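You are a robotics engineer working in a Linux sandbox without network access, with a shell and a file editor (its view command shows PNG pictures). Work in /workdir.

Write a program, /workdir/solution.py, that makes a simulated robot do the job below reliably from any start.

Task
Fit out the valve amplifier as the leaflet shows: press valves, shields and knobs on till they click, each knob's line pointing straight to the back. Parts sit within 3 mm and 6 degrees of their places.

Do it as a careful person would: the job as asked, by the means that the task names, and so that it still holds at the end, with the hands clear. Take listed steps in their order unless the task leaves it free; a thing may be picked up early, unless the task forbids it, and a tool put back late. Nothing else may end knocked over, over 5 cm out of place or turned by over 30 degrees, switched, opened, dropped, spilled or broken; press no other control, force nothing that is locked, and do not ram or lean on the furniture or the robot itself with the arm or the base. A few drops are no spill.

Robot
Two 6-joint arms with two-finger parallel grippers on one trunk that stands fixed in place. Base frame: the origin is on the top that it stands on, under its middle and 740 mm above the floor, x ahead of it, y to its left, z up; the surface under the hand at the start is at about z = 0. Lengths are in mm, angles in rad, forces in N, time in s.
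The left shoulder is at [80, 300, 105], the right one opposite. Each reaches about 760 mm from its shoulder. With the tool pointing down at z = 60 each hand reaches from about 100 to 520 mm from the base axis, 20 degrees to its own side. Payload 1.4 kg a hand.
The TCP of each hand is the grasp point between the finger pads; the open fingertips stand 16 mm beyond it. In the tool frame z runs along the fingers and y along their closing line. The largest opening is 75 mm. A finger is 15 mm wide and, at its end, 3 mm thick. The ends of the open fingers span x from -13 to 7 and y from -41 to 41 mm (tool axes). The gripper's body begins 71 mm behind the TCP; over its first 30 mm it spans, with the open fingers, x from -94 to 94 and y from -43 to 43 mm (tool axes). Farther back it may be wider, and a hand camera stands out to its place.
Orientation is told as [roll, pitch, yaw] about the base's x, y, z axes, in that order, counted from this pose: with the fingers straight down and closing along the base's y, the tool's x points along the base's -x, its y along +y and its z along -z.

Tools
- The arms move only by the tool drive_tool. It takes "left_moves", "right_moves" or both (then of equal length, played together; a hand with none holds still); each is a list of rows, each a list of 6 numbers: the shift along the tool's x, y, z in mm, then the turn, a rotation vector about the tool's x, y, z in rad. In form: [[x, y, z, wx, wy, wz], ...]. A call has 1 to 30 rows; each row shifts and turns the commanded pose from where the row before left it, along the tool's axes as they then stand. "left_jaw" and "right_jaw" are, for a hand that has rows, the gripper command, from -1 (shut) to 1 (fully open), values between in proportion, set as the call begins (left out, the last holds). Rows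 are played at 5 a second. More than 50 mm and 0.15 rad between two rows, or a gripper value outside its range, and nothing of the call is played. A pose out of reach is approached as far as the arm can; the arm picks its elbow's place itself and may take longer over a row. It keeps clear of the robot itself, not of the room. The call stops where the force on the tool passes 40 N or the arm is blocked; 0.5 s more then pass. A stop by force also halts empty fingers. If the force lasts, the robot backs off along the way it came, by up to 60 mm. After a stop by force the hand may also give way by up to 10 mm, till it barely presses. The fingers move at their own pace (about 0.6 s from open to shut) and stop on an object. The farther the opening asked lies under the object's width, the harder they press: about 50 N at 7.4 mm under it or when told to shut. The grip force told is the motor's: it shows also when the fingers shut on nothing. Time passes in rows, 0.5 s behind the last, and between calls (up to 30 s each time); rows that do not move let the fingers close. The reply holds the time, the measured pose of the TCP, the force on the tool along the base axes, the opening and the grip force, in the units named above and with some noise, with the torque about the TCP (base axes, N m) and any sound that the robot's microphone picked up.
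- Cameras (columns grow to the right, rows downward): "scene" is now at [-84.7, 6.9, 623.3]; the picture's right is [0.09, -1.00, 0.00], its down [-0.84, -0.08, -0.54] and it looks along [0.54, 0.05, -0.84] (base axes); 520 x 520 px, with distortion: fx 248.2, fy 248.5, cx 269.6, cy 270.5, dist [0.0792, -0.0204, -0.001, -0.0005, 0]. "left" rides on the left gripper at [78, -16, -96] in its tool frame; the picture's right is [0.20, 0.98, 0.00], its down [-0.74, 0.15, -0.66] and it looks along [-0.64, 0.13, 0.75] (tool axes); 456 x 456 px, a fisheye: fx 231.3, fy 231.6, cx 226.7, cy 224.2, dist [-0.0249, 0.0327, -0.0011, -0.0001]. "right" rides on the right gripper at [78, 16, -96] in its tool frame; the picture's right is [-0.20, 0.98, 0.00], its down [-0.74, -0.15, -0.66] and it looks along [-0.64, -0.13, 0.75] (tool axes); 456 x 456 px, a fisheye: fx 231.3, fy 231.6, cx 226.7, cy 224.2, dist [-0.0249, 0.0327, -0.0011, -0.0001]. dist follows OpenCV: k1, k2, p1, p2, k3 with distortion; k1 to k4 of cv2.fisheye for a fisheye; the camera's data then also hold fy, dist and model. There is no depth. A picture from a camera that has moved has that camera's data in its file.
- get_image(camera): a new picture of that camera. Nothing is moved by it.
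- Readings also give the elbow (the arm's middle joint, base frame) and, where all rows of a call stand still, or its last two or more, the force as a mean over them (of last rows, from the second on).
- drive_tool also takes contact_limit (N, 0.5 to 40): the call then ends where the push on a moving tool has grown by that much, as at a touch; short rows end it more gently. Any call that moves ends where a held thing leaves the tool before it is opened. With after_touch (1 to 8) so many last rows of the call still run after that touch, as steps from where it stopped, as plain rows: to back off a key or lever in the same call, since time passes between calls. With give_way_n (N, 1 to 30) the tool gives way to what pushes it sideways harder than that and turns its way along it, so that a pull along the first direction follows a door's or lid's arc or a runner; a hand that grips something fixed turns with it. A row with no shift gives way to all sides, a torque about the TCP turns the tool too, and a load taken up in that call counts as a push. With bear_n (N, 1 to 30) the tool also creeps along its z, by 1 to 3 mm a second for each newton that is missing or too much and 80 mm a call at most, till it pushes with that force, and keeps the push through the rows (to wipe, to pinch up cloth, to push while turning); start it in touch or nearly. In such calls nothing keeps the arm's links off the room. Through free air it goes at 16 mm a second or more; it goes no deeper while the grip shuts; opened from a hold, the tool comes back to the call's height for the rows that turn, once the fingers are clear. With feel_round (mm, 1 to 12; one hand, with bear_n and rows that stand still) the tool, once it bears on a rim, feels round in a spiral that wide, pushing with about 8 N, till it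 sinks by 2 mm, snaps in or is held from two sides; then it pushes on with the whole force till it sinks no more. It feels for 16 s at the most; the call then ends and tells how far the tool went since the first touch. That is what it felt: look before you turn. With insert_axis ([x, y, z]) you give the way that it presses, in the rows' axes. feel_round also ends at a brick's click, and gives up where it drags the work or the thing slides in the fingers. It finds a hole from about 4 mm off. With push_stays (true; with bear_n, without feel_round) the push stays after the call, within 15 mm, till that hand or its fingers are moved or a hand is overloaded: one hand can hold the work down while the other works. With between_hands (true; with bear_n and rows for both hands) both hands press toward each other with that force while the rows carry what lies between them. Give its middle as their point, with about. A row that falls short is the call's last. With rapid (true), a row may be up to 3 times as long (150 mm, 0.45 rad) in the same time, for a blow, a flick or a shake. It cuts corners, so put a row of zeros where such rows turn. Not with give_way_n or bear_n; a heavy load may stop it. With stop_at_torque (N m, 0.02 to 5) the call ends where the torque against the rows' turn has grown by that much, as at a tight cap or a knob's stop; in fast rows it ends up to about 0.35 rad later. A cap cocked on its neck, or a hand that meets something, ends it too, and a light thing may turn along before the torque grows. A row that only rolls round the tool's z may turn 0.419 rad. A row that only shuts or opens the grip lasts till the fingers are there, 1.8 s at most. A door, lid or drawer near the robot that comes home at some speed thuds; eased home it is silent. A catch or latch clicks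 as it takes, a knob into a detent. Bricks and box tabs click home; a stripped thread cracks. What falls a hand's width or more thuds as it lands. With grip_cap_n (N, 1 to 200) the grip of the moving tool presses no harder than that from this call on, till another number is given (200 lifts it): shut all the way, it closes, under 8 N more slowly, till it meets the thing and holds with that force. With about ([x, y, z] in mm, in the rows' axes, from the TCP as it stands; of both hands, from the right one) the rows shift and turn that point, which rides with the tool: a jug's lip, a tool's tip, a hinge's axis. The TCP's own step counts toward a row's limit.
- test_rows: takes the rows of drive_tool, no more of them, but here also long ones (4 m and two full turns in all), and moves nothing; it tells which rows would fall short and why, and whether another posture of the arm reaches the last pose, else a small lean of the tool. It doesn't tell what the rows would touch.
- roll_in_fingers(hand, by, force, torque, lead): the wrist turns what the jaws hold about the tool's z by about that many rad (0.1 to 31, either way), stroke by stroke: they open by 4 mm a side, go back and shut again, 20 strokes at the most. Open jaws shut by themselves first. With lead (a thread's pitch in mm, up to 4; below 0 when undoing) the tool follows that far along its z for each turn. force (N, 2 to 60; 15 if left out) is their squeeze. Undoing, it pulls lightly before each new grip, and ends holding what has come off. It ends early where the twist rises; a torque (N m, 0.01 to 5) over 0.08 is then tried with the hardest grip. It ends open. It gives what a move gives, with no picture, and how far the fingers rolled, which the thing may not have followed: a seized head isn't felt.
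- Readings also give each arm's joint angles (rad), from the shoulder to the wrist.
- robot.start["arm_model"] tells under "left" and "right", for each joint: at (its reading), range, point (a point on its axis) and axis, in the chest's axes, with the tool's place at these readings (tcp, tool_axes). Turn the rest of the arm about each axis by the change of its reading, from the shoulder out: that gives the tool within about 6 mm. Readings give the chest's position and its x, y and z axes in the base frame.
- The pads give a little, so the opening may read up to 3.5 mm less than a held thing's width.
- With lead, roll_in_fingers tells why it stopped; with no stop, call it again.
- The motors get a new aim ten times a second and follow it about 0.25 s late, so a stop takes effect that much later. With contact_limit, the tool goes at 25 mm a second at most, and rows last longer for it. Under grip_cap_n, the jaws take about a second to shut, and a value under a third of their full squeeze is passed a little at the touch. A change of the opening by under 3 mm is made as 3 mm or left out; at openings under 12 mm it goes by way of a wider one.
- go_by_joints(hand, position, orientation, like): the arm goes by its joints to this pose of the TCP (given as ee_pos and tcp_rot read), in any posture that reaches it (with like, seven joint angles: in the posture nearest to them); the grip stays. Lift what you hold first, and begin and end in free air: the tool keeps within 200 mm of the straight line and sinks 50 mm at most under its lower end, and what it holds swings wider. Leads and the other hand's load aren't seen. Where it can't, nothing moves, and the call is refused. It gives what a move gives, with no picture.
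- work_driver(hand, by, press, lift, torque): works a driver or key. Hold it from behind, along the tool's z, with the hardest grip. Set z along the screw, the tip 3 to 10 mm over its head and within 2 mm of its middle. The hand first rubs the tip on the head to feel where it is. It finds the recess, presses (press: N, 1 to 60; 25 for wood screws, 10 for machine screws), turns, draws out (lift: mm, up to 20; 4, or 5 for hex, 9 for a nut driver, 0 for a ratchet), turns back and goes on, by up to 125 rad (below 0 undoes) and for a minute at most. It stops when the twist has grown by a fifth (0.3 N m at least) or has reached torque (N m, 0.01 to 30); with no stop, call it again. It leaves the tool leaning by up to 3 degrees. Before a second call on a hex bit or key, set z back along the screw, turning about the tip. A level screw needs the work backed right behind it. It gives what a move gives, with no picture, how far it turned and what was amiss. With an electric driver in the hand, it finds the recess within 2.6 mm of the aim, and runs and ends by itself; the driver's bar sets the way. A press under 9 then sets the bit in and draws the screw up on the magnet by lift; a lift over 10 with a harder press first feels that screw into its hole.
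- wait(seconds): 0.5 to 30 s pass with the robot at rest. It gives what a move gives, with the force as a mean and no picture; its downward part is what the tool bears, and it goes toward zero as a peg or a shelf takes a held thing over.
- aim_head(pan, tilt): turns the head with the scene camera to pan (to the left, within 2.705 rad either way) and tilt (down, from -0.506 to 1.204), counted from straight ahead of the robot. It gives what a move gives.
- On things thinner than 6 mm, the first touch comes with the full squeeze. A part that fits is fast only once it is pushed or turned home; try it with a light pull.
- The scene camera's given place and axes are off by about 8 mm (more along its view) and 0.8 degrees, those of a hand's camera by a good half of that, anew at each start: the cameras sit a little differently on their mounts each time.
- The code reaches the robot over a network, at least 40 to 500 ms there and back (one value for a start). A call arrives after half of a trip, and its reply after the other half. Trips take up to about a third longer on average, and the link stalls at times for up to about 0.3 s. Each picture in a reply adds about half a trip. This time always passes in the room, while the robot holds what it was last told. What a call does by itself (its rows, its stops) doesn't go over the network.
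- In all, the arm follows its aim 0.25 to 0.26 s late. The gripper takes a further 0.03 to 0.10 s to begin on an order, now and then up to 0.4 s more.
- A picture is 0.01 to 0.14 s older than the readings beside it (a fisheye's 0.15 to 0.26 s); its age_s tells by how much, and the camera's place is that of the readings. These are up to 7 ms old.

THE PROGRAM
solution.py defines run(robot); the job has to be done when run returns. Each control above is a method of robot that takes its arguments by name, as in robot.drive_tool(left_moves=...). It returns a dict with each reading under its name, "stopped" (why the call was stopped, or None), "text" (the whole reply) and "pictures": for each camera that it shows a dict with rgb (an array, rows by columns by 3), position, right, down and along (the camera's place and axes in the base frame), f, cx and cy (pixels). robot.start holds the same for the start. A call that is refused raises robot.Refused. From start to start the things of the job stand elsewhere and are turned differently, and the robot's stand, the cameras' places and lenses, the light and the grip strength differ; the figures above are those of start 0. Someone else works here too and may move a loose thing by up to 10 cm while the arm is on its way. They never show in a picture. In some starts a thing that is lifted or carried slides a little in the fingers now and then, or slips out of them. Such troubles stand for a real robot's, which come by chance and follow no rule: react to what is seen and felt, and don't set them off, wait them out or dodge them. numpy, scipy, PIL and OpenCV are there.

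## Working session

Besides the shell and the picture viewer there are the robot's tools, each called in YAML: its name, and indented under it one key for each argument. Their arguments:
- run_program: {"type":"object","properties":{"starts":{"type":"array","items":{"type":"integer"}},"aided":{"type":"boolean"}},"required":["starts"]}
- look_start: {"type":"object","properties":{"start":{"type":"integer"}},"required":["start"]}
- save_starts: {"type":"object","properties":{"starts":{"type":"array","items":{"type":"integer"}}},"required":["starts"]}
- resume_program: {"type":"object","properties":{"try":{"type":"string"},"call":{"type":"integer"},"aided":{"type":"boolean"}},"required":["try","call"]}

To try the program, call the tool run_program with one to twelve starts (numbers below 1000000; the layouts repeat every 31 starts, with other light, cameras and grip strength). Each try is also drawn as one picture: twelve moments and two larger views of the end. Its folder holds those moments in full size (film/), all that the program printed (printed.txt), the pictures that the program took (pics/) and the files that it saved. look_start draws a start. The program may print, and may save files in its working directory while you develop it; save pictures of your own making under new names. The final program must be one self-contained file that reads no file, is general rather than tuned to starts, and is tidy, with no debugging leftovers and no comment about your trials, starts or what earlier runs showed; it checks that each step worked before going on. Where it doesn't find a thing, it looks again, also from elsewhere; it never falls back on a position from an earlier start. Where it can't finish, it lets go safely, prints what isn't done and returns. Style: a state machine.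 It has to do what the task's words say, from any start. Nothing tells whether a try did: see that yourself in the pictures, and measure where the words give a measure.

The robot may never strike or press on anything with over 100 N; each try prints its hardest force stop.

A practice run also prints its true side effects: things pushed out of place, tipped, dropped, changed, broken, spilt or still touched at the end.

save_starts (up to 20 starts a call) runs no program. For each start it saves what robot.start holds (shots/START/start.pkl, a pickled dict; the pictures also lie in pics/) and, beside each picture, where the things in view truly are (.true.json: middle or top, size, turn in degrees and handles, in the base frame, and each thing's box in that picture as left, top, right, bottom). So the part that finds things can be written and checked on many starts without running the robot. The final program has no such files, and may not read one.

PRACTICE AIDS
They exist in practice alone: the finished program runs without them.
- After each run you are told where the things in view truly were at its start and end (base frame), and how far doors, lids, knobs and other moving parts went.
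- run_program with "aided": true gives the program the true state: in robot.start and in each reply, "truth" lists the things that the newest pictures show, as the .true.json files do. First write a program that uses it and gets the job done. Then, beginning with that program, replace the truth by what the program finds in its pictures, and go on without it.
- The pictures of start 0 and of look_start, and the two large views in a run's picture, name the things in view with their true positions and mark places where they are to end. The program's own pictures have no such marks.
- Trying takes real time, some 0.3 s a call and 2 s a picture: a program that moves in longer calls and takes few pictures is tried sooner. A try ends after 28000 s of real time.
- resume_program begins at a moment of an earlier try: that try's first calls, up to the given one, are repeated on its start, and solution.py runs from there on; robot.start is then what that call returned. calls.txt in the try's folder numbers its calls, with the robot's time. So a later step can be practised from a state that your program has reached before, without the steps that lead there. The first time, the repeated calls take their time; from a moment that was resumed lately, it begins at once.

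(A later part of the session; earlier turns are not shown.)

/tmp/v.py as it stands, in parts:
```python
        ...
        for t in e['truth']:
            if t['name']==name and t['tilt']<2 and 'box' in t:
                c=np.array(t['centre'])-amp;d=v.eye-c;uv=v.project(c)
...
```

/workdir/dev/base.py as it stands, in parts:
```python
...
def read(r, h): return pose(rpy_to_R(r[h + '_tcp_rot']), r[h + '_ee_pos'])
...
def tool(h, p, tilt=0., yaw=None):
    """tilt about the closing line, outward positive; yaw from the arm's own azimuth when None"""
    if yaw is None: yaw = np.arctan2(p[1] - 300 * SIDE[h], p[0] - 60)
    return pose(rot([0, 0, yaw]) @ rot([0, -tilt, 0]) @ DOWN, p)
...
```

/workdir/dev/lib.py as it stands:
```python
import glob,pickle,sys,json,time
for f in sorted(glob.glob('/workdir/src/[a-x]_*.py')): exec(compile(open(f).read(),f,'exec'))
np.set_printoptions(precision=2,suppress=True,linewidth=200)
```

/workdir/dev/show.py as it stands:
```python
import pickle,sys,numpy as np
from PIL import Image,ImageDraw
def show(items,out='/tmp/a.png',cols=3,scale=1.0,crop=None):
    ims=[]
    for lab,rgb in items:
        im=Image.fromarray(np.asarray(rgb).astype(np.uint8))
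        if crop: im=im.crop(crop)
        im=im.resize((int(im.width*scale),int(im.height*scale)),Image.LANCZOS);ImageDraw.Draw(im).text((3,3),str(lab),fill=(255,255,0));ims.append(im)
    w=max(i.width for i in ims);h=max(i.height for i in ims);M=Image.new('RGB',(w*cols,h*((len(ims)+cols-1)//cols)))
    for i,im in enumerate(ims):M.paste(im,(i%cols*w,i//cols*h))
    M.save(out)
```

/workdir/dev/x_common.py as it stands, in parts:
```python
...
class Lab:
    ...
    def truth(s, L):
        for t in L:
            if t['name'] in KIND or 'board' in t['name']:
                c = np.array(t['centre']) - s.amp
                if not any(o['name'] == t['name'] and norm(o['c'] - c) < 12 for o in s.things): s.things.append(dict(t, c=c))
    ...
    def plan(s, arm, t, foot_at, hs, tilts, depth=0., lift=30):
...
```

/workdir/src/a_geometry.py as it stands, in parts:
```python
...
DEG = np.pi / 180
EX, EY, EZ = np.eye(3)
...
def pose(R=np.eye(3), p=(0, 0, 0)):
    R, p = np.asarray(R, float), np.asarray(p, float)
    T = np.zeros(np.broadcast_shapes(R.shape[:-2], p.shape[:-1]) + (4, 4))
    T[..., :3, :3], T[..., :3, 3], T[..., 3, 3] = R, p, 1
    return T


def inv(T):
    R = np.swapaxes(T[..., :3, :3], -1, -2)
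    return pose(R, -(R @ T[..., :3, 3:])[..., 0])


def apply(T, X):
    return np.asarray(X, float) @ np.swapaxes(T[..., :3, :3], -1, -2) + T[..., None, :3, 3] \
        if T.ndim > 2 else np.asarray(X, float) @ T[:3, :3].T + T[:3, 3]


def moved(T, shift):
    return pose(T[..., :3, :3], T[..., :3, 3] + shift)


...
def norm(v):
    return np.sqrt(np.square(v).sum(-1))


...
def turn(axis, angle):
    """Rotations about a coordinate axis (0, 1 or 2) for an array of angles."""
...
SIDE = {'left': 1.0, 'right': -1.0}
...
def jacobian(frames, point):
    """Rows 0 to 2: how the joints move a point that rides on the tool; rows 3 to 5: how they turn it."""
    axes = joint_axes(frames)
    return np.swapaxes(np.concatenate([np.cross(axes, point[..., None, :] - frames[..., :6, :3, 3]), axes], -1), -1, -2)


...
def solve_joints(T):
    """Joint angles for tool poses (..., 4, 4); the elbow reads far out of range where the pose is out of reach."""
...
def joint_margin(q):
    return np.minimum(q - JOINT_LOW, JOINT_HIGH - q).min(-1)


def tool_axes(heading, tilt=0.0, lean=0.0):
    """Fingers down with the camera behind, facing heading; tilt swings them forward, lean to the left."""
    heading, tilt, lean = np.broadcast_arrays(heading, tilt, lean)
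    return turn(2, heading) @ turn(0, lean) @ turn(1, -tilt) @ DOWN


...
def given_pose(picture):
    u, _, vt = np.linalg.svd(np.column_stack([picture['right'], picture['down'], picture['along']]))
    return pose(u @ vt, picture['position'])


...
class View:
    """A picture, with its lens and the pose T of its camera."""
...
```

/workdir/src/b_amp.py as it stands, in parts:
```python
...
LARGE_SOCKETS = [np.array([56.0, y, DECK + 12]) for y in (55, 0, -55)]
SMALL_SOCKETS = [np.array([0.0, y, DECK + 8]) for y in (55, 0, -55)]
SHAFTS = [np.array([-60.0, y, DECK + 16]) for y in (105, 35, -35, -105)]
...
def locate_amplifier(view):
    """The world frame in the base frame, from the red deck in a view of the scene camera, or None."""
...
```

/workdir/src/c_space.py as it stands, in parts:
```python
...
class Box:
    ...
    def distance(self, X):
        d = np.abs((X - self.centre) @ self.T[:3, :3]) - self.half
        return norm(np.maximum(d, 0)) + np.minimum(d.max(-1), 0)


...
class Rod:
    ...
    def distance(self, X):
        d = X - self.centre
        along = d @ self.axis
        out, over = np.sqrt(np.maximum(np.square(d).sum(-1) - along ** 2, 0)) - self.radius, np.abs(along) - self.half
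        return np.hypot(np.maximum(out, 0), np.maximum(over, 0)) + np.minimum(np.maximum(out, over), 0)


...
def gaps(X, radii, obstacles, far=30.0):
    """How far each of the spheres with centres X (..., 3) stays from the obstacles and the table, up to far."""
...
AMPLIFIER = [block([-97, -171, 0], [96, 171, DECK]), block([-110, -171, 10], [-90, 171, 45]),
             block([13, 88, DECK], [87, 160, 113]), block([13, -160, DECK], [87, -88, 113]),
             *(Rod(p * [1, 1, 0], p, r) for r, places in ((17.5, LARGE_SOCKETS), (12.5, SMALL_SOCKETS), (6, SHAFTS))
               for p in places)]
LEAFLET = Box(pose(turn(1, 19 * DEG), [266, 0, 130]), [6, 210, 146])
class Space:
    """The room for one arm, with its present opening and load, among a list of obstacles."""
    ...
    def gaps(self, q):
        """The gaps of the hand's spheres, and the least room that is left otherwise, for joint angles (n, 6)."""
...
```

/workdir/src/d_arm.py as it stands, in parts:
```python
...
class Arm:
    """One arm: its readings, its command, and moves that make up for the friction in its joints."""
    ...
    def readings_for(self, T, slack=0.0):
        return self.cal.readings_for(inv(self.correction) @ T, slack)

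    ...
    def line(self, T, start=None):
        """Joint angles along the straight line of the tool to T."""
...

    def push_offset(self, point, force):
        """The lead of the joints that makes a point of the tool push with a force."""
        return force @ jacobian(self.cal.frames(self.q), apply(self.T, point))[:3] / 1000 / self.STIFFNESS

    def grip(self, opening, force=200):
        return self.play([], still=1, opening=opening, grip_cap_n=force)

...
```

View /tmp/a.png

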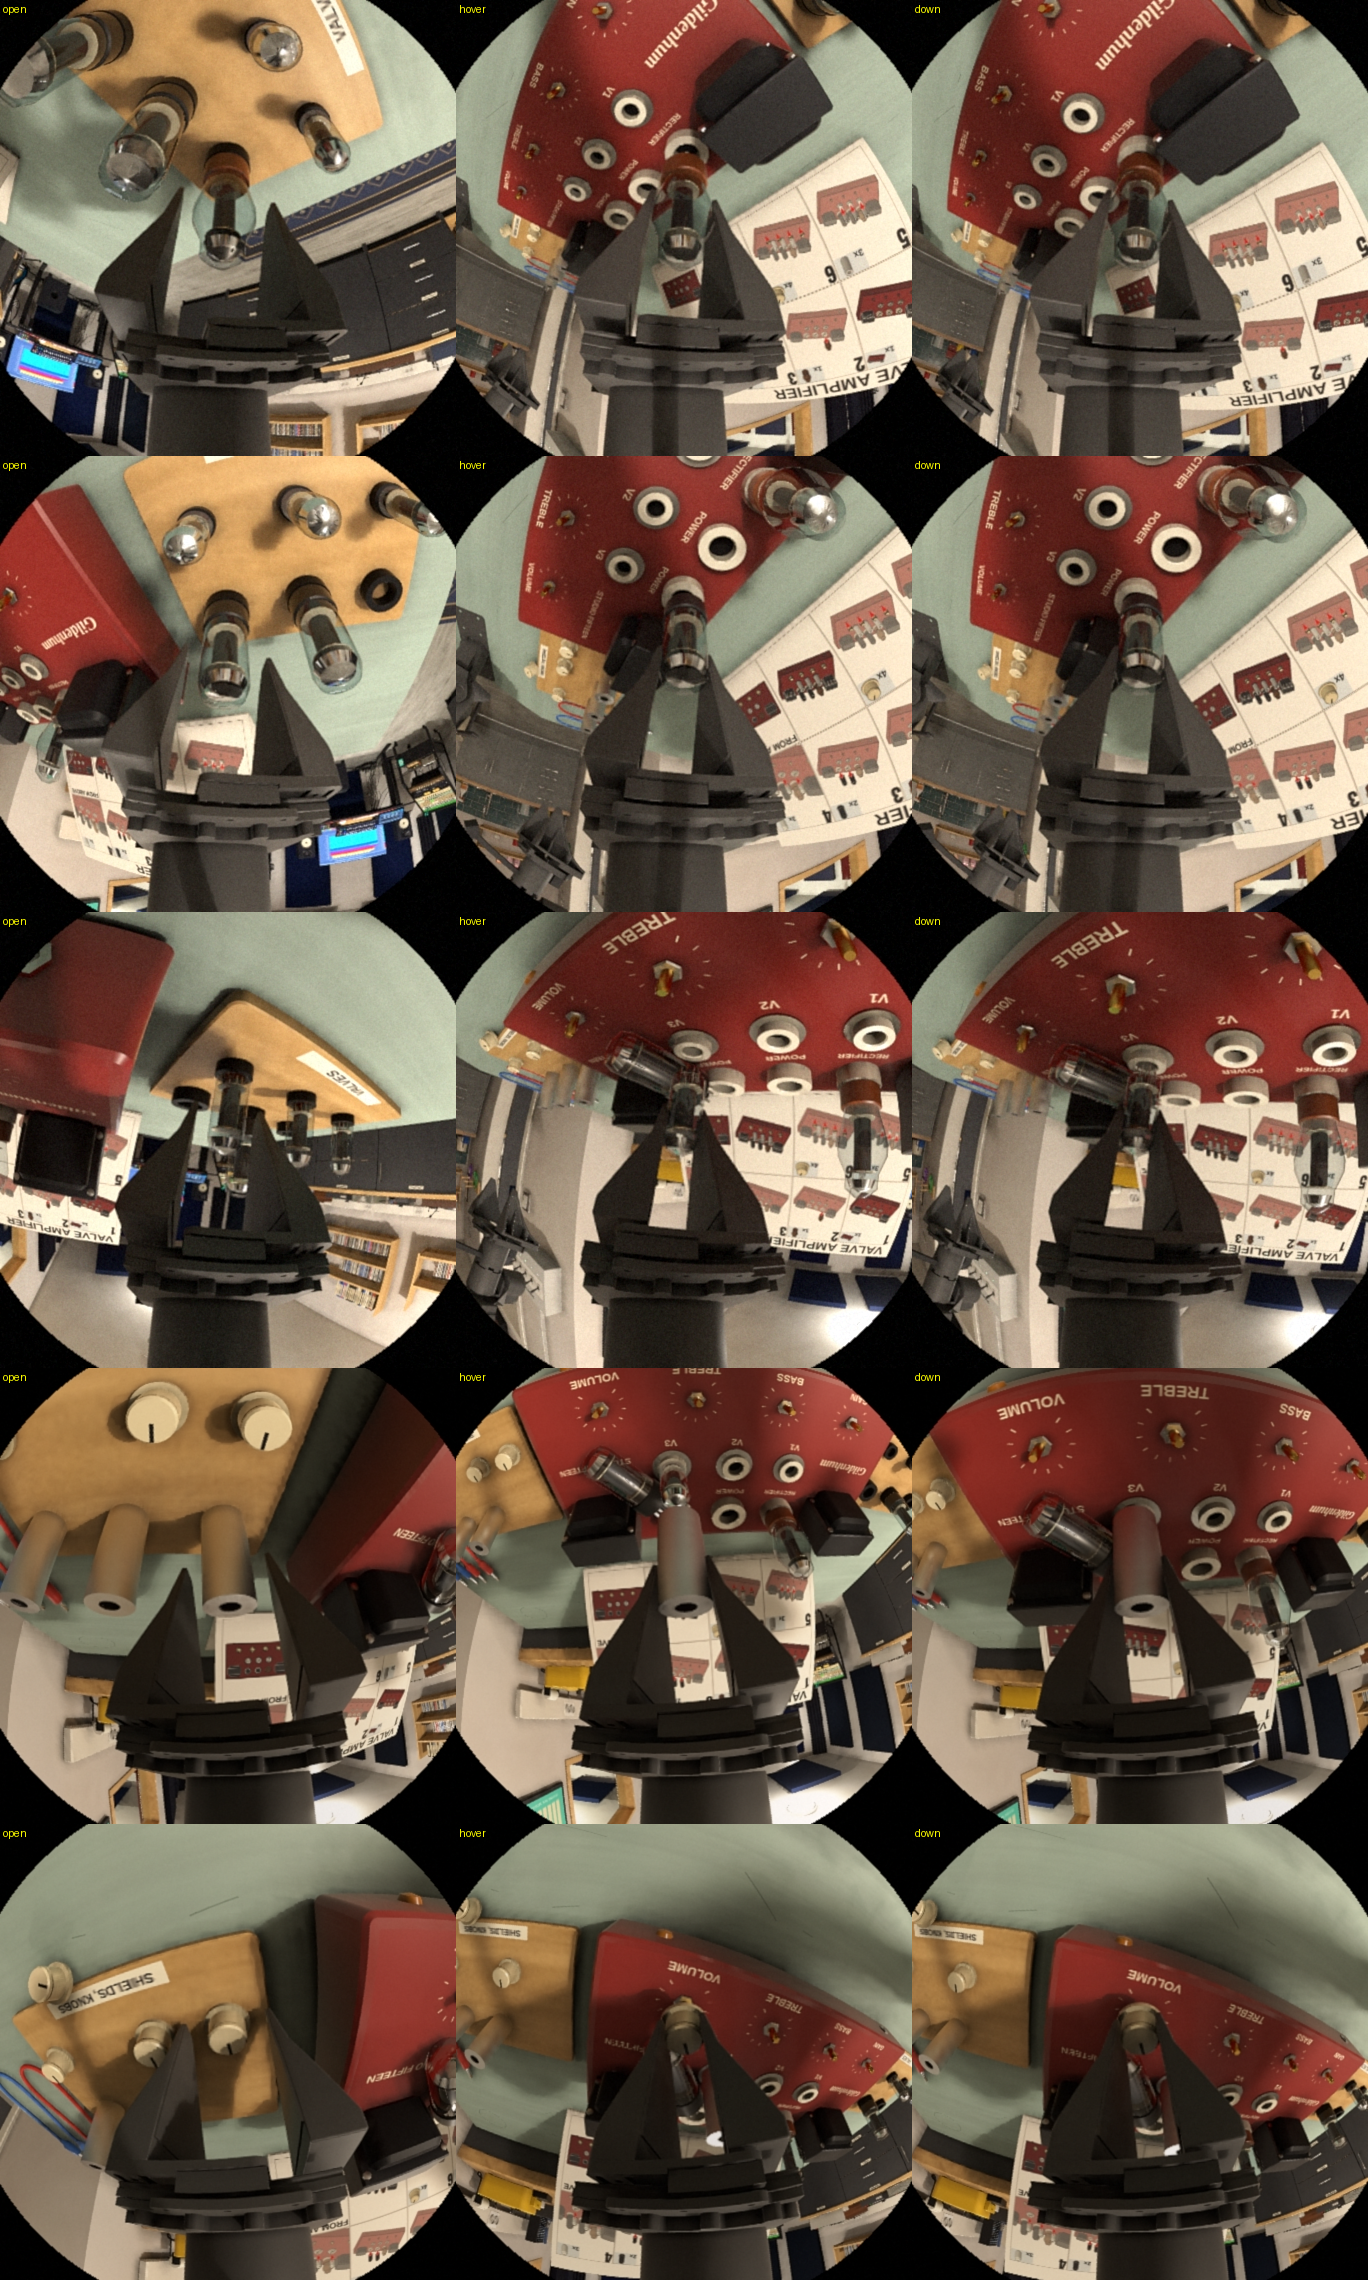

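```bash
cd /workdir && rm /tmp/a.png; sed -i "s/ and 'box' in t//" /tmp/v.py && python3 /tmp/v.py; ls runs/017_start22/pics | head -5; du -sh runs/017_start22/pics runs/017_start22/log.pkl; python3 - <<'E'
import json,glob
f=sorted(glob.glob('/workdir/runs/017_start22/pics/*.json'))[40:42]
for g in f: print(g,open(g).read()[:500])
E
```

```text
small preamp valve 137.0077536443856 15.637366213039073
power valve 245.966203915598 13.01660199013223
rectifier valve 143.97079094151204 45.23300095204448
valve shield 166.20667063641352 29.292295691262765
control knob 201.01854669744372 31.2166172734424
000_left.json
000_left.png
000_right.json
000_right.png
000_scene.json
56M	runs/017_start22/pics
105M	runs/017_start22/log.pkl
/workdir/runs/017_start22/pics/173_left.json {"position": [272.8, 174.0, 212.4], "right": [0.7405, 0.6713, -0.0334], "down": [0.4152, -0.4179, 0.8081], "along": [0.5285, -0.6122, -0.5882], "f": 231.3, "cx": 226.7, "cy": 224.2, "fy": 231.6, "dist": [-0.0249, 0.0327, -0.0011, -0.0001], "model": "fisheye", "age_s": 0.208}
/workdir/runs/017_start22/pics/177_left.json {"position": [274.1, 172.8, 208.5], "right": [0.7413, 0.6702, -0.0361], "down": [0.4247, -0.4266, 0.7986], "along": [0.5199, -0.6073, -0.6008], "f": 231.3, "cx": 226.7, "cy": 224.2, "fy": 231.6, "dist": [-0.0249, 0.0327, -0.0011, -0.0001], "model": "fisheye", "age_s": 0.239}
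```

View /tmp/a.png

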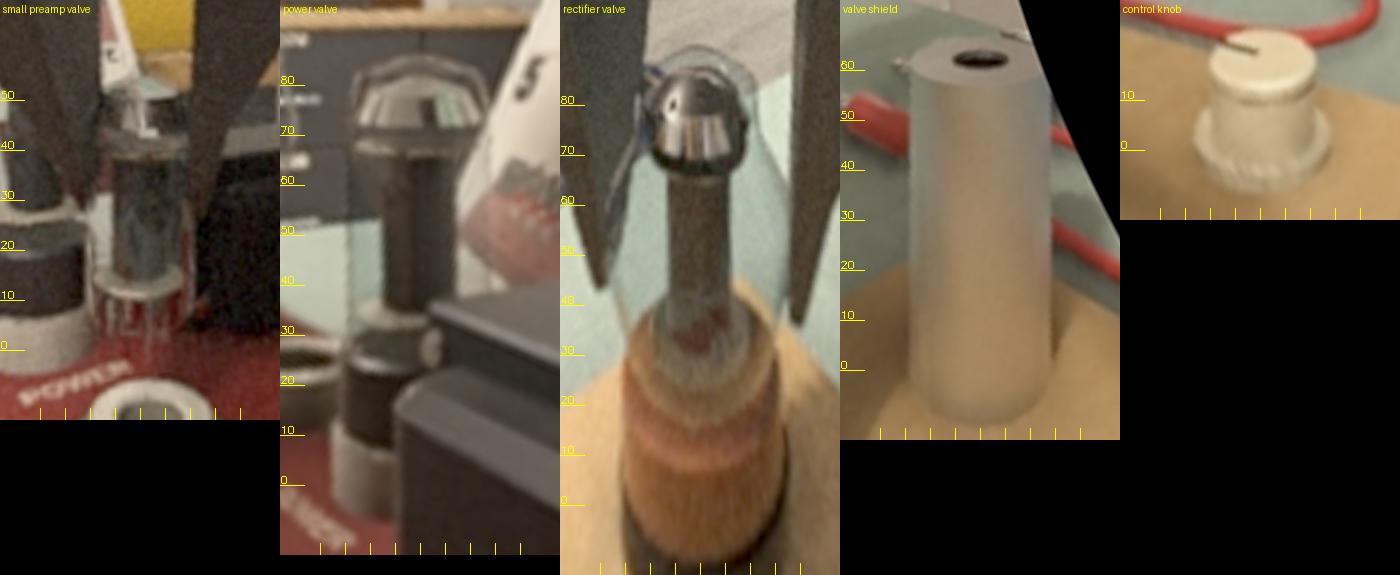

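```bash
cd /workdir && cat > src/e_parts.py <<'E'


# ---------------------------------------------------------------- the parts

SPINS = pose(turn(2, np.arange(0, 360, 10) * DEG))


class Kind:
    """A kind of part. Its frame sits in its foot, with z along its axis and, on a knob, x along its line.

    width is what the fingers meet, entry how far above its seat the foot lands on the rim, lift how far above it
    the foot is carried, and trial the push that sinks it if it has found the hole."""

    def __init__(self, name, length, radius, width, heights, entry, lift, trial):
        self.name, self.length, self.radius, self.width = name, length, radius, width
        self.entry, self.lift, self.trial = entry, lift, trial
        height, tilt, depth = (g.ravel() for g in np.meshgrid(heights, np.arange(-90, 91, 7.5) * DEG, (0, 6, 11)))
        self.grasps = pose(tool_axes(0, tilt), height[:, None] * EZ) @ pose(p=3 * EX - depth[:, None] * EZ)
        self.tilts = np.abs(tilt)
        self.costs = 0.15 * depth + 0.08 * np.abs(height - heights[0]) + 3 * np.square(tilt - 0.2)


RECTIFIER = Kind('rectifier', 89, 19, 37, (54, 60), 11.5, 22, 12)
POWER = Kind('power valve', 85, 16, 29.5, (56, 48, 66), 11.5, 22, 12)
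PREAMP = Kind('preamp valve', 58, 10.5, 21, (36, 28, 44), 8, 18, 8)
SHIELD = Kind('shield', 62, 14, 28, (44, 32, 53), 7, 66, None)
KNOB = Kind('knob', 18, 13.5, 21, (11,), 14, 24, 5)
KINDS = [RECTIFIER, POWER, PREAMP, SHIELD, KNOB]


class Part:
    def __init__(self, kind, T):
        self.kind, self.T = kind, T

    @property
    def ends(self):
        return apply(self.T, [[0, 0, 0], [0, 0, self.kind.length]])

    @property
    def centre(self):
        return self.ends.mean(0)

    @property
    def tilt(self):
        return np.arccos(np.clip(self.T[2, 2], -1, 1))

    def solid(self):
        return Rod(*self.ends, self.kind.radius)

    def balls(self):
        r, length = self.kind.radius, self.kind.length
        return np.column_stack([apply(self.T, np.outer(np.linspace(0.6 * r, length - 0.6 * r, 5), EZ)), [r] * 5])


def seats(kind, places):
    return [Part(kind, pose(p=place - kind.entry * EZ)) for place in places]


# The leaflet's steps; within each, the seats that are farthest from the parts come first.
STEPS = [seats(RECTIFIER, LARGE_SOCKETS[:1]), seats(POWER, LARGE_SOCKETS[:0:-1]), seats(PREAMP, SMALL_SOCKETS[::-1]),
         seats(SHIELD, SMALL_SOCKETS), seats(KNOB, SHAFTS)]


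def board_solids(T, collars):
    solids = [Box(T @ pose(p=4.5 * EZ), [80, 95, 4.5])]
    for x, radius in ((42, 15), (-28, 11)) if collars else ():
        solids += [Rod(*apply(T, [[x, y, 9], [x, y, 21]]), radius) for y in (-62, 0, 62)]
    return solids
E
cat > src/g_plan.py <<'E'


# ---------------------------------------------------------------- planning

BACK_OFF = 48.0
PLAY = 13.0
HARDEST_PUSH = 34.0


def backed(T, distance=BACK_OFF):
    return T @ pose(p=-distance * EZ)


def pose_scores(space, tool, lift, push_at=None):
    """For tool poses (..., 4, 4): about the least room in mm while the hand comes, goes, lifts and pushes."""
    arm, flat = space.arm, tool.reshape(-1, 4, 4)
    scores, left = np.full(len(flat), -np.inf), np.flatnonzero(flat[:, 2, 2] < 0)
    left = left[joint_margin(solve_joints(inv(arm.cal.base) @ flat[left])) > 0]
    scores[left] = 9
    for stage, T in enumerate((flat, backed(flat), backed(flat, 20), moved(flat, lift * EZ), moved(flat, lift / 2 * EZ))):
        q = arm.readings_for(T[left])
        room = 100 * (joint_margin(q) - 0.04)
        if stage == 0 and push_at is not None:
            lead = arm.push_lead(q, push_at, HARDEST_PUSH)
            room = np.minimum(room, 100 * joint_margin(q + lead)) - 8 * np.abs(lead[:, 4:]).sum(1)
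        scores[left] = np.minimum(scores[left], room)
        q, left = q[room > -2], left[room > -2]
        if len(left):
            hand, room = space.gaps(q)
            scores[left] = np.minimum(scores[left], np.minimum((hand + 3 * (space.hand[:, 3] < 3.2)).min(1), room))
            left = left[scores[left] > -2]
    scores[np.setdiff1d(np.arange(len(flat)), left)] = -np.inf
    return scores.reshape(tool.shape[:-2])


class Plan:
    """An arm takes a part with a grasp (the tool in the part's frame) to a goal, its seat or a resting place."""

    def __init__(self, score, arm, part, grasp, goal, goal_grasp, seat=None):
        self.score, self.arm, self.part, self.grasp, self.goal, self.seat = score, arm, part, grasp, goal, seat
        self.goal_tool = goal.T @ goal_grasp


class Planner:
    """Plans for one part among the given obstacles; surroundings(arm) lists them."""

    def __init__(self, arms, surroundings, part, seat, rng):
        self.arms, self.part, self.seat, self.kind, self.rng = arms, part, seat, part.kind, rng
        self.grasps = SPINS @ self.kind.grasps[:, None]
        self.spaces = {arm: Space(arm, surroundings(arm), self.kind.width + PLAY) for arm in arms}
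        self.at_part = {arm: self.scores_at(arm, part) for arm in arms}
        self.at_seat = {arm: self.scores_at(arm, seat, self.kind.tilts < 68 * DEG) for arm in arms}

    def scores_at(self, arm, place, wanted=slice(None)):
        """Scores by grasp and by spin about the part's axis."""
        scores, seated = np.full(self.grasps.shape[:2], -np.inf), place is self.seat
        scores[wanted] = pose_scores(self.spaces[arm], place.T @ self.grasps[wanted], self.kind.lift if seated else 24,
                                     place.T[:3, 3] if seated else None)
        return scores

    def join(self, arm, part, start, goal, end):
        """The best plan with one grasp at both places; only a knob on its way to its seat keeps its spin."""
        seated = goal is self.seat
        keyed = seated and self.kind is KNOB
        room = np.minimum(start, end if keyed else end.max(1, keepdims=True))
        costs = self.kind.costs if seated else self.kind.costs - 2.5 * np.square(self.kind.tilts)
        total = np.where(room > 0, room.clip(max=7) + 0.1 * room + 0.02 * start - costs[:, None], -np.inf)
        grasp, spin = np.unravel_index(total.argmax(), total.shape)
        return Plan(total[grasp, spin], arm, part, self.grasps[grasp, spin], goal,
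                    self.grasps[grasp, spin if keyed else end[grasp].argmax()], goal if seated else None)

    def direct(self):
        plans = [self.join(arm, self.part, self.at_part[arm], self.seat, self.at_seat[arm]) for arm in self.arms]
        return max(plans, key=lambda plan: plan.score)

    def resting_places(self, arm, count):
        """Free places on the table, with the part upright if it can stand, else lying."""
        kind, rng, base = self.kind, self.rng, arm.cal.base[:3, 3]
        for _ in range(40 * count):
            spot = base * [1, 1, 0] + turn(2, rng.uniform(-1.6, 1.6)) @ [rng.uniform(170, 430), 0, 0]
            tilt = rng.choice([0, 35] if kind is KNOB and self.part.tilt > 50 * DEG else [0]) * DEG
            if kind not in (SHIELD, KNOB) or self.part.tilt > 135 * DEG or kind is SHIELD and rng.random() < 0.3:
                tilt = 90 * DEG
            place = Part(kind, pose(turn(2, rng.uniform(-np.pi, np.pi)) @ turn(1, tilt), spot + kind.radius * np.sin(tilt) * EZ))
            if np.abs(place.ends[:, 1]).max() < 390 and place.ends[:, 0].max() < 195 and \
                    gaps(place.ends * [1, 1, 0] + 45 * EZ, 0, self.spaces[arm].obstacles, 60).min() > 35 and \
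                    all(o.distance(place.ends).min() > kind.radius + 16 for o in self.spaces[arm].obstacles):
                yield place
                count -= 1
                if not count:
                    return

    def by_way_of_rest(self, count=60, enough=3.5):
        """The first leg of the best way over a resting place, scored by its worse leg."""
        best = None
        for arm in self.arms:
            usable = (self.at_part[arm] > 0).any(1)
            for place in self.resting_places(arm, count) if usable.any() else ():
                first = self.join(arm, self.part, self.at_part[arm], place, self.scores_at(arm, place, usable))
                if first.score > (-np.inf if best is None else best.score):
                    onward = [self.join(other, place, self.scores_at(other, place, (self.at_seat[other] > 0).any(1)),
                                        self.seat, self.at_seat[other]).score for other in self.arms]
                    first.score = min(first.score, max(*onward, -20 - place.tilt - norm(place.centre) / 100))
                    if best is None or first.score > best.score:
                        best = first
                    if best.score > enough:
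                        return best
        return best
E
python3 - <<'E'
s=open('/workdir/src/d_arm.py').read()
a=s.index("    def push_offset"); b=s.index("    def grip(")
s=s[:a]+'''    def push_lead(self, q, point, force):
        """The lead that makes the joints at q push straight down with a force, at a point of the world."""
        frames = self.cal.frames(q)
        return -force * jacobian(frames, np.asarray(point))[..., 2, :] / 1000 * (1 / self.STIFFNESS + self.cal.values[6:12])

'''+s[b:]
open('/workdir/src/d_arm.py','w').write(s)
E
cat > dev/truth.py <<'E'
NAMES = {'small preamp valve': PREAMP, 'power valve': POWER, 'rectifier valve': RECTIFIER, 'valve shield': SHIELD, 'control knob': KNOB}
def rough_part(t, amp, sign=1):
    k = NAMES[t['name']]; c = np.array(t['centre']) - amp; tilt = t['tilt'] * DEG
    R = turn(2, (t['yaw'] + 90) * DEG) if t['tilt'] < 3 else turn(2, (t['yaw'] + 90 * sign) * DEG) @ turn(1, tilt)
    return Part(k, pose(R, c - k.length / 2 * R[:, 2]))
E
cat > dev/t_plan.py <<'E'
exec(open('dev/lib.py').read()); exec(open('dev/truth.py').read())
class R:
    def __init__(s,st): s.start=st
for i in map(int,sys.argv[1:]):
    st=pickle.load(open(f'shots/{i}/start.pkl','rb'));T={}
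    for c in ['scene','left','right']:
        for t in json.load(open(f'shots/{i}/pics/000_{c}.true.json'))['things']: T[(t['name'],tuple(t['centre']))]=t
    p=st['pictures']['scene'];w=locate_amplifier(View(p,given_pose(p)));amp=np.round((w[:3,3]-[35,0,0])/50)*50+[35,0,0]
    arms=[Arm(R(st),h,pose(p=amp)) for h in SIDE]
    fixed=AMPLIFIER+[LEAFLET]+board_solids(pose(p=[0,295,0]),True)+board_solids(pose(p=[0,-295,0]),False)
    parts=[(t,rough_part(t,amp)) for t in T.values() if t['name'] in NAMES];rng=np.random.default_rng(0);done=[];out=f'{i} {amp[:2]}:'
    for step in STEPS:
        cand=sorted([x for x in parts if x[1].kind is step[0].kind],key=lambda x:x[1].tilt)
        for seat,(t,part) in zip(step,cand):
            parts=[x for x in parts if x[1] is not part];out+='\n  '*(seat is step[0] and part.kind in(SHIELD,))+' '+part.kind.name[:3]
            for sign in ((1,-1) if t['tilt']>3 else (1,)):
                part=rough_part(t,amp,sign);t0=time.time()
                P=Planner(arms,lambda a:fixed+[x[1].solid() for x in parts]+[d.solid() for d in done if norm(d.centre-seat.centre)>10],part,seat,rng)
                d=P.direct();phi=lambda d:int(round(np.arctan2(-d.grasp[2,0],-d.grasp[2,2])/DEG))
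                out+=f"[{'L' if t['tilt']>3 else ''}{d.arm.name[0]}{d.score:.0f}@{phi(d)}" if d.score>-99 else '[L-' if t['tilt']>3 else '[-'
                if d.score<2:
                    v=P.by_way_of_rest();out+=f" via {v.score:.0f}@{phi(v)} t{v.goal.tilt/DEG:.0f} {time.time()-t0:.0f}s" if v else ' NONE'
                out+=']'
            done.append(seat)
    print(out,flush=True)
E
time python3 dev/t_plan.py 0 1 9 10 26
```

```text
0 [285.  50.]: rec[l8@15] pow[l8@15] pow[l8@15] pre[l8@30] pre[l8@23] pre[l8@-7]
   shi[Lr3@-45][L- NONE] shi[L- via 4@90 t90 2s][Lr4@68] shi[Lr6@52][Lr4@60] kno[l6@15] kno[r6@7] kno[r6@7] kno[Lr-4@68 via 3@75 t35 2s][L- NONE]
1 [285.  50.]: rec[l8@15] pow[l8@15] pow[l8@15] pre[l8@30] pre[Ll2@68][Ll-0@60 via 3@-82 t90 5s] pre[L- via 2@90 t90 4s][L- via 3@90 t90 7s]
   shi[r7@38] shi[Lr3@-45][L- via 0@90 t90 2s] shi[Lr5@52][Lr1@68 via 4@90 t90 3s] kno[r5@-23] kno[r6@-7] kno[r6@7] kno[r6@7]
9 [ 235. -100.]: rec[l8@15] pow[l8@30] pow[r8@15] pre[r8@30] pre[r8@7] pre[L- via 2@-90 t90 5s][L- NONE]
   shi[Lr4@68][Lr4@68] shi[L- via 3@-90 t90 3s][Lr3@68] shi[Lr3@-52][L- via 5@90 t90 4s] kno[r6@7] kno[r6@0] kno[r6@15]
10 [285. -50.]: rec[l8@15] pow[l8@23] pow[Ll3@68][Ll6@38] pre[l8@30] pre[l8@23] pre[Lr0@-45 via 2@-52 t90 3s][L- NONE]
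   shi[r7@38] shi[L- via 5@90 t90 2s][Lr3@-45] shi[L- via 5@90 t90 2s][Lr2@68] kno[r6@7] kno[r6@15] kno[r6@7]
26 [ 235. -100.]: rec[l8@15] pow[l8@30] pow[r8@15] pre[r8@30] pre[r8@7] pre[Lr0@-45 via 2@-60 t90 4s][Ll-2@52 via 0@52 t90 3s]
   shi[L- via -0@-82 t90 3s][Lr4@68] shi[Lr-4@-52 via 4@90 t90 4s][Lr4@60] shi[Lr3@-52][Lr1@68 via 4@75 t90 2s] kno[r6@7] kno[r6@7] kno[r6@7] kno[r6@7]
real	2m48.719s
user	3m55.617s
sys	0m4.980s
```

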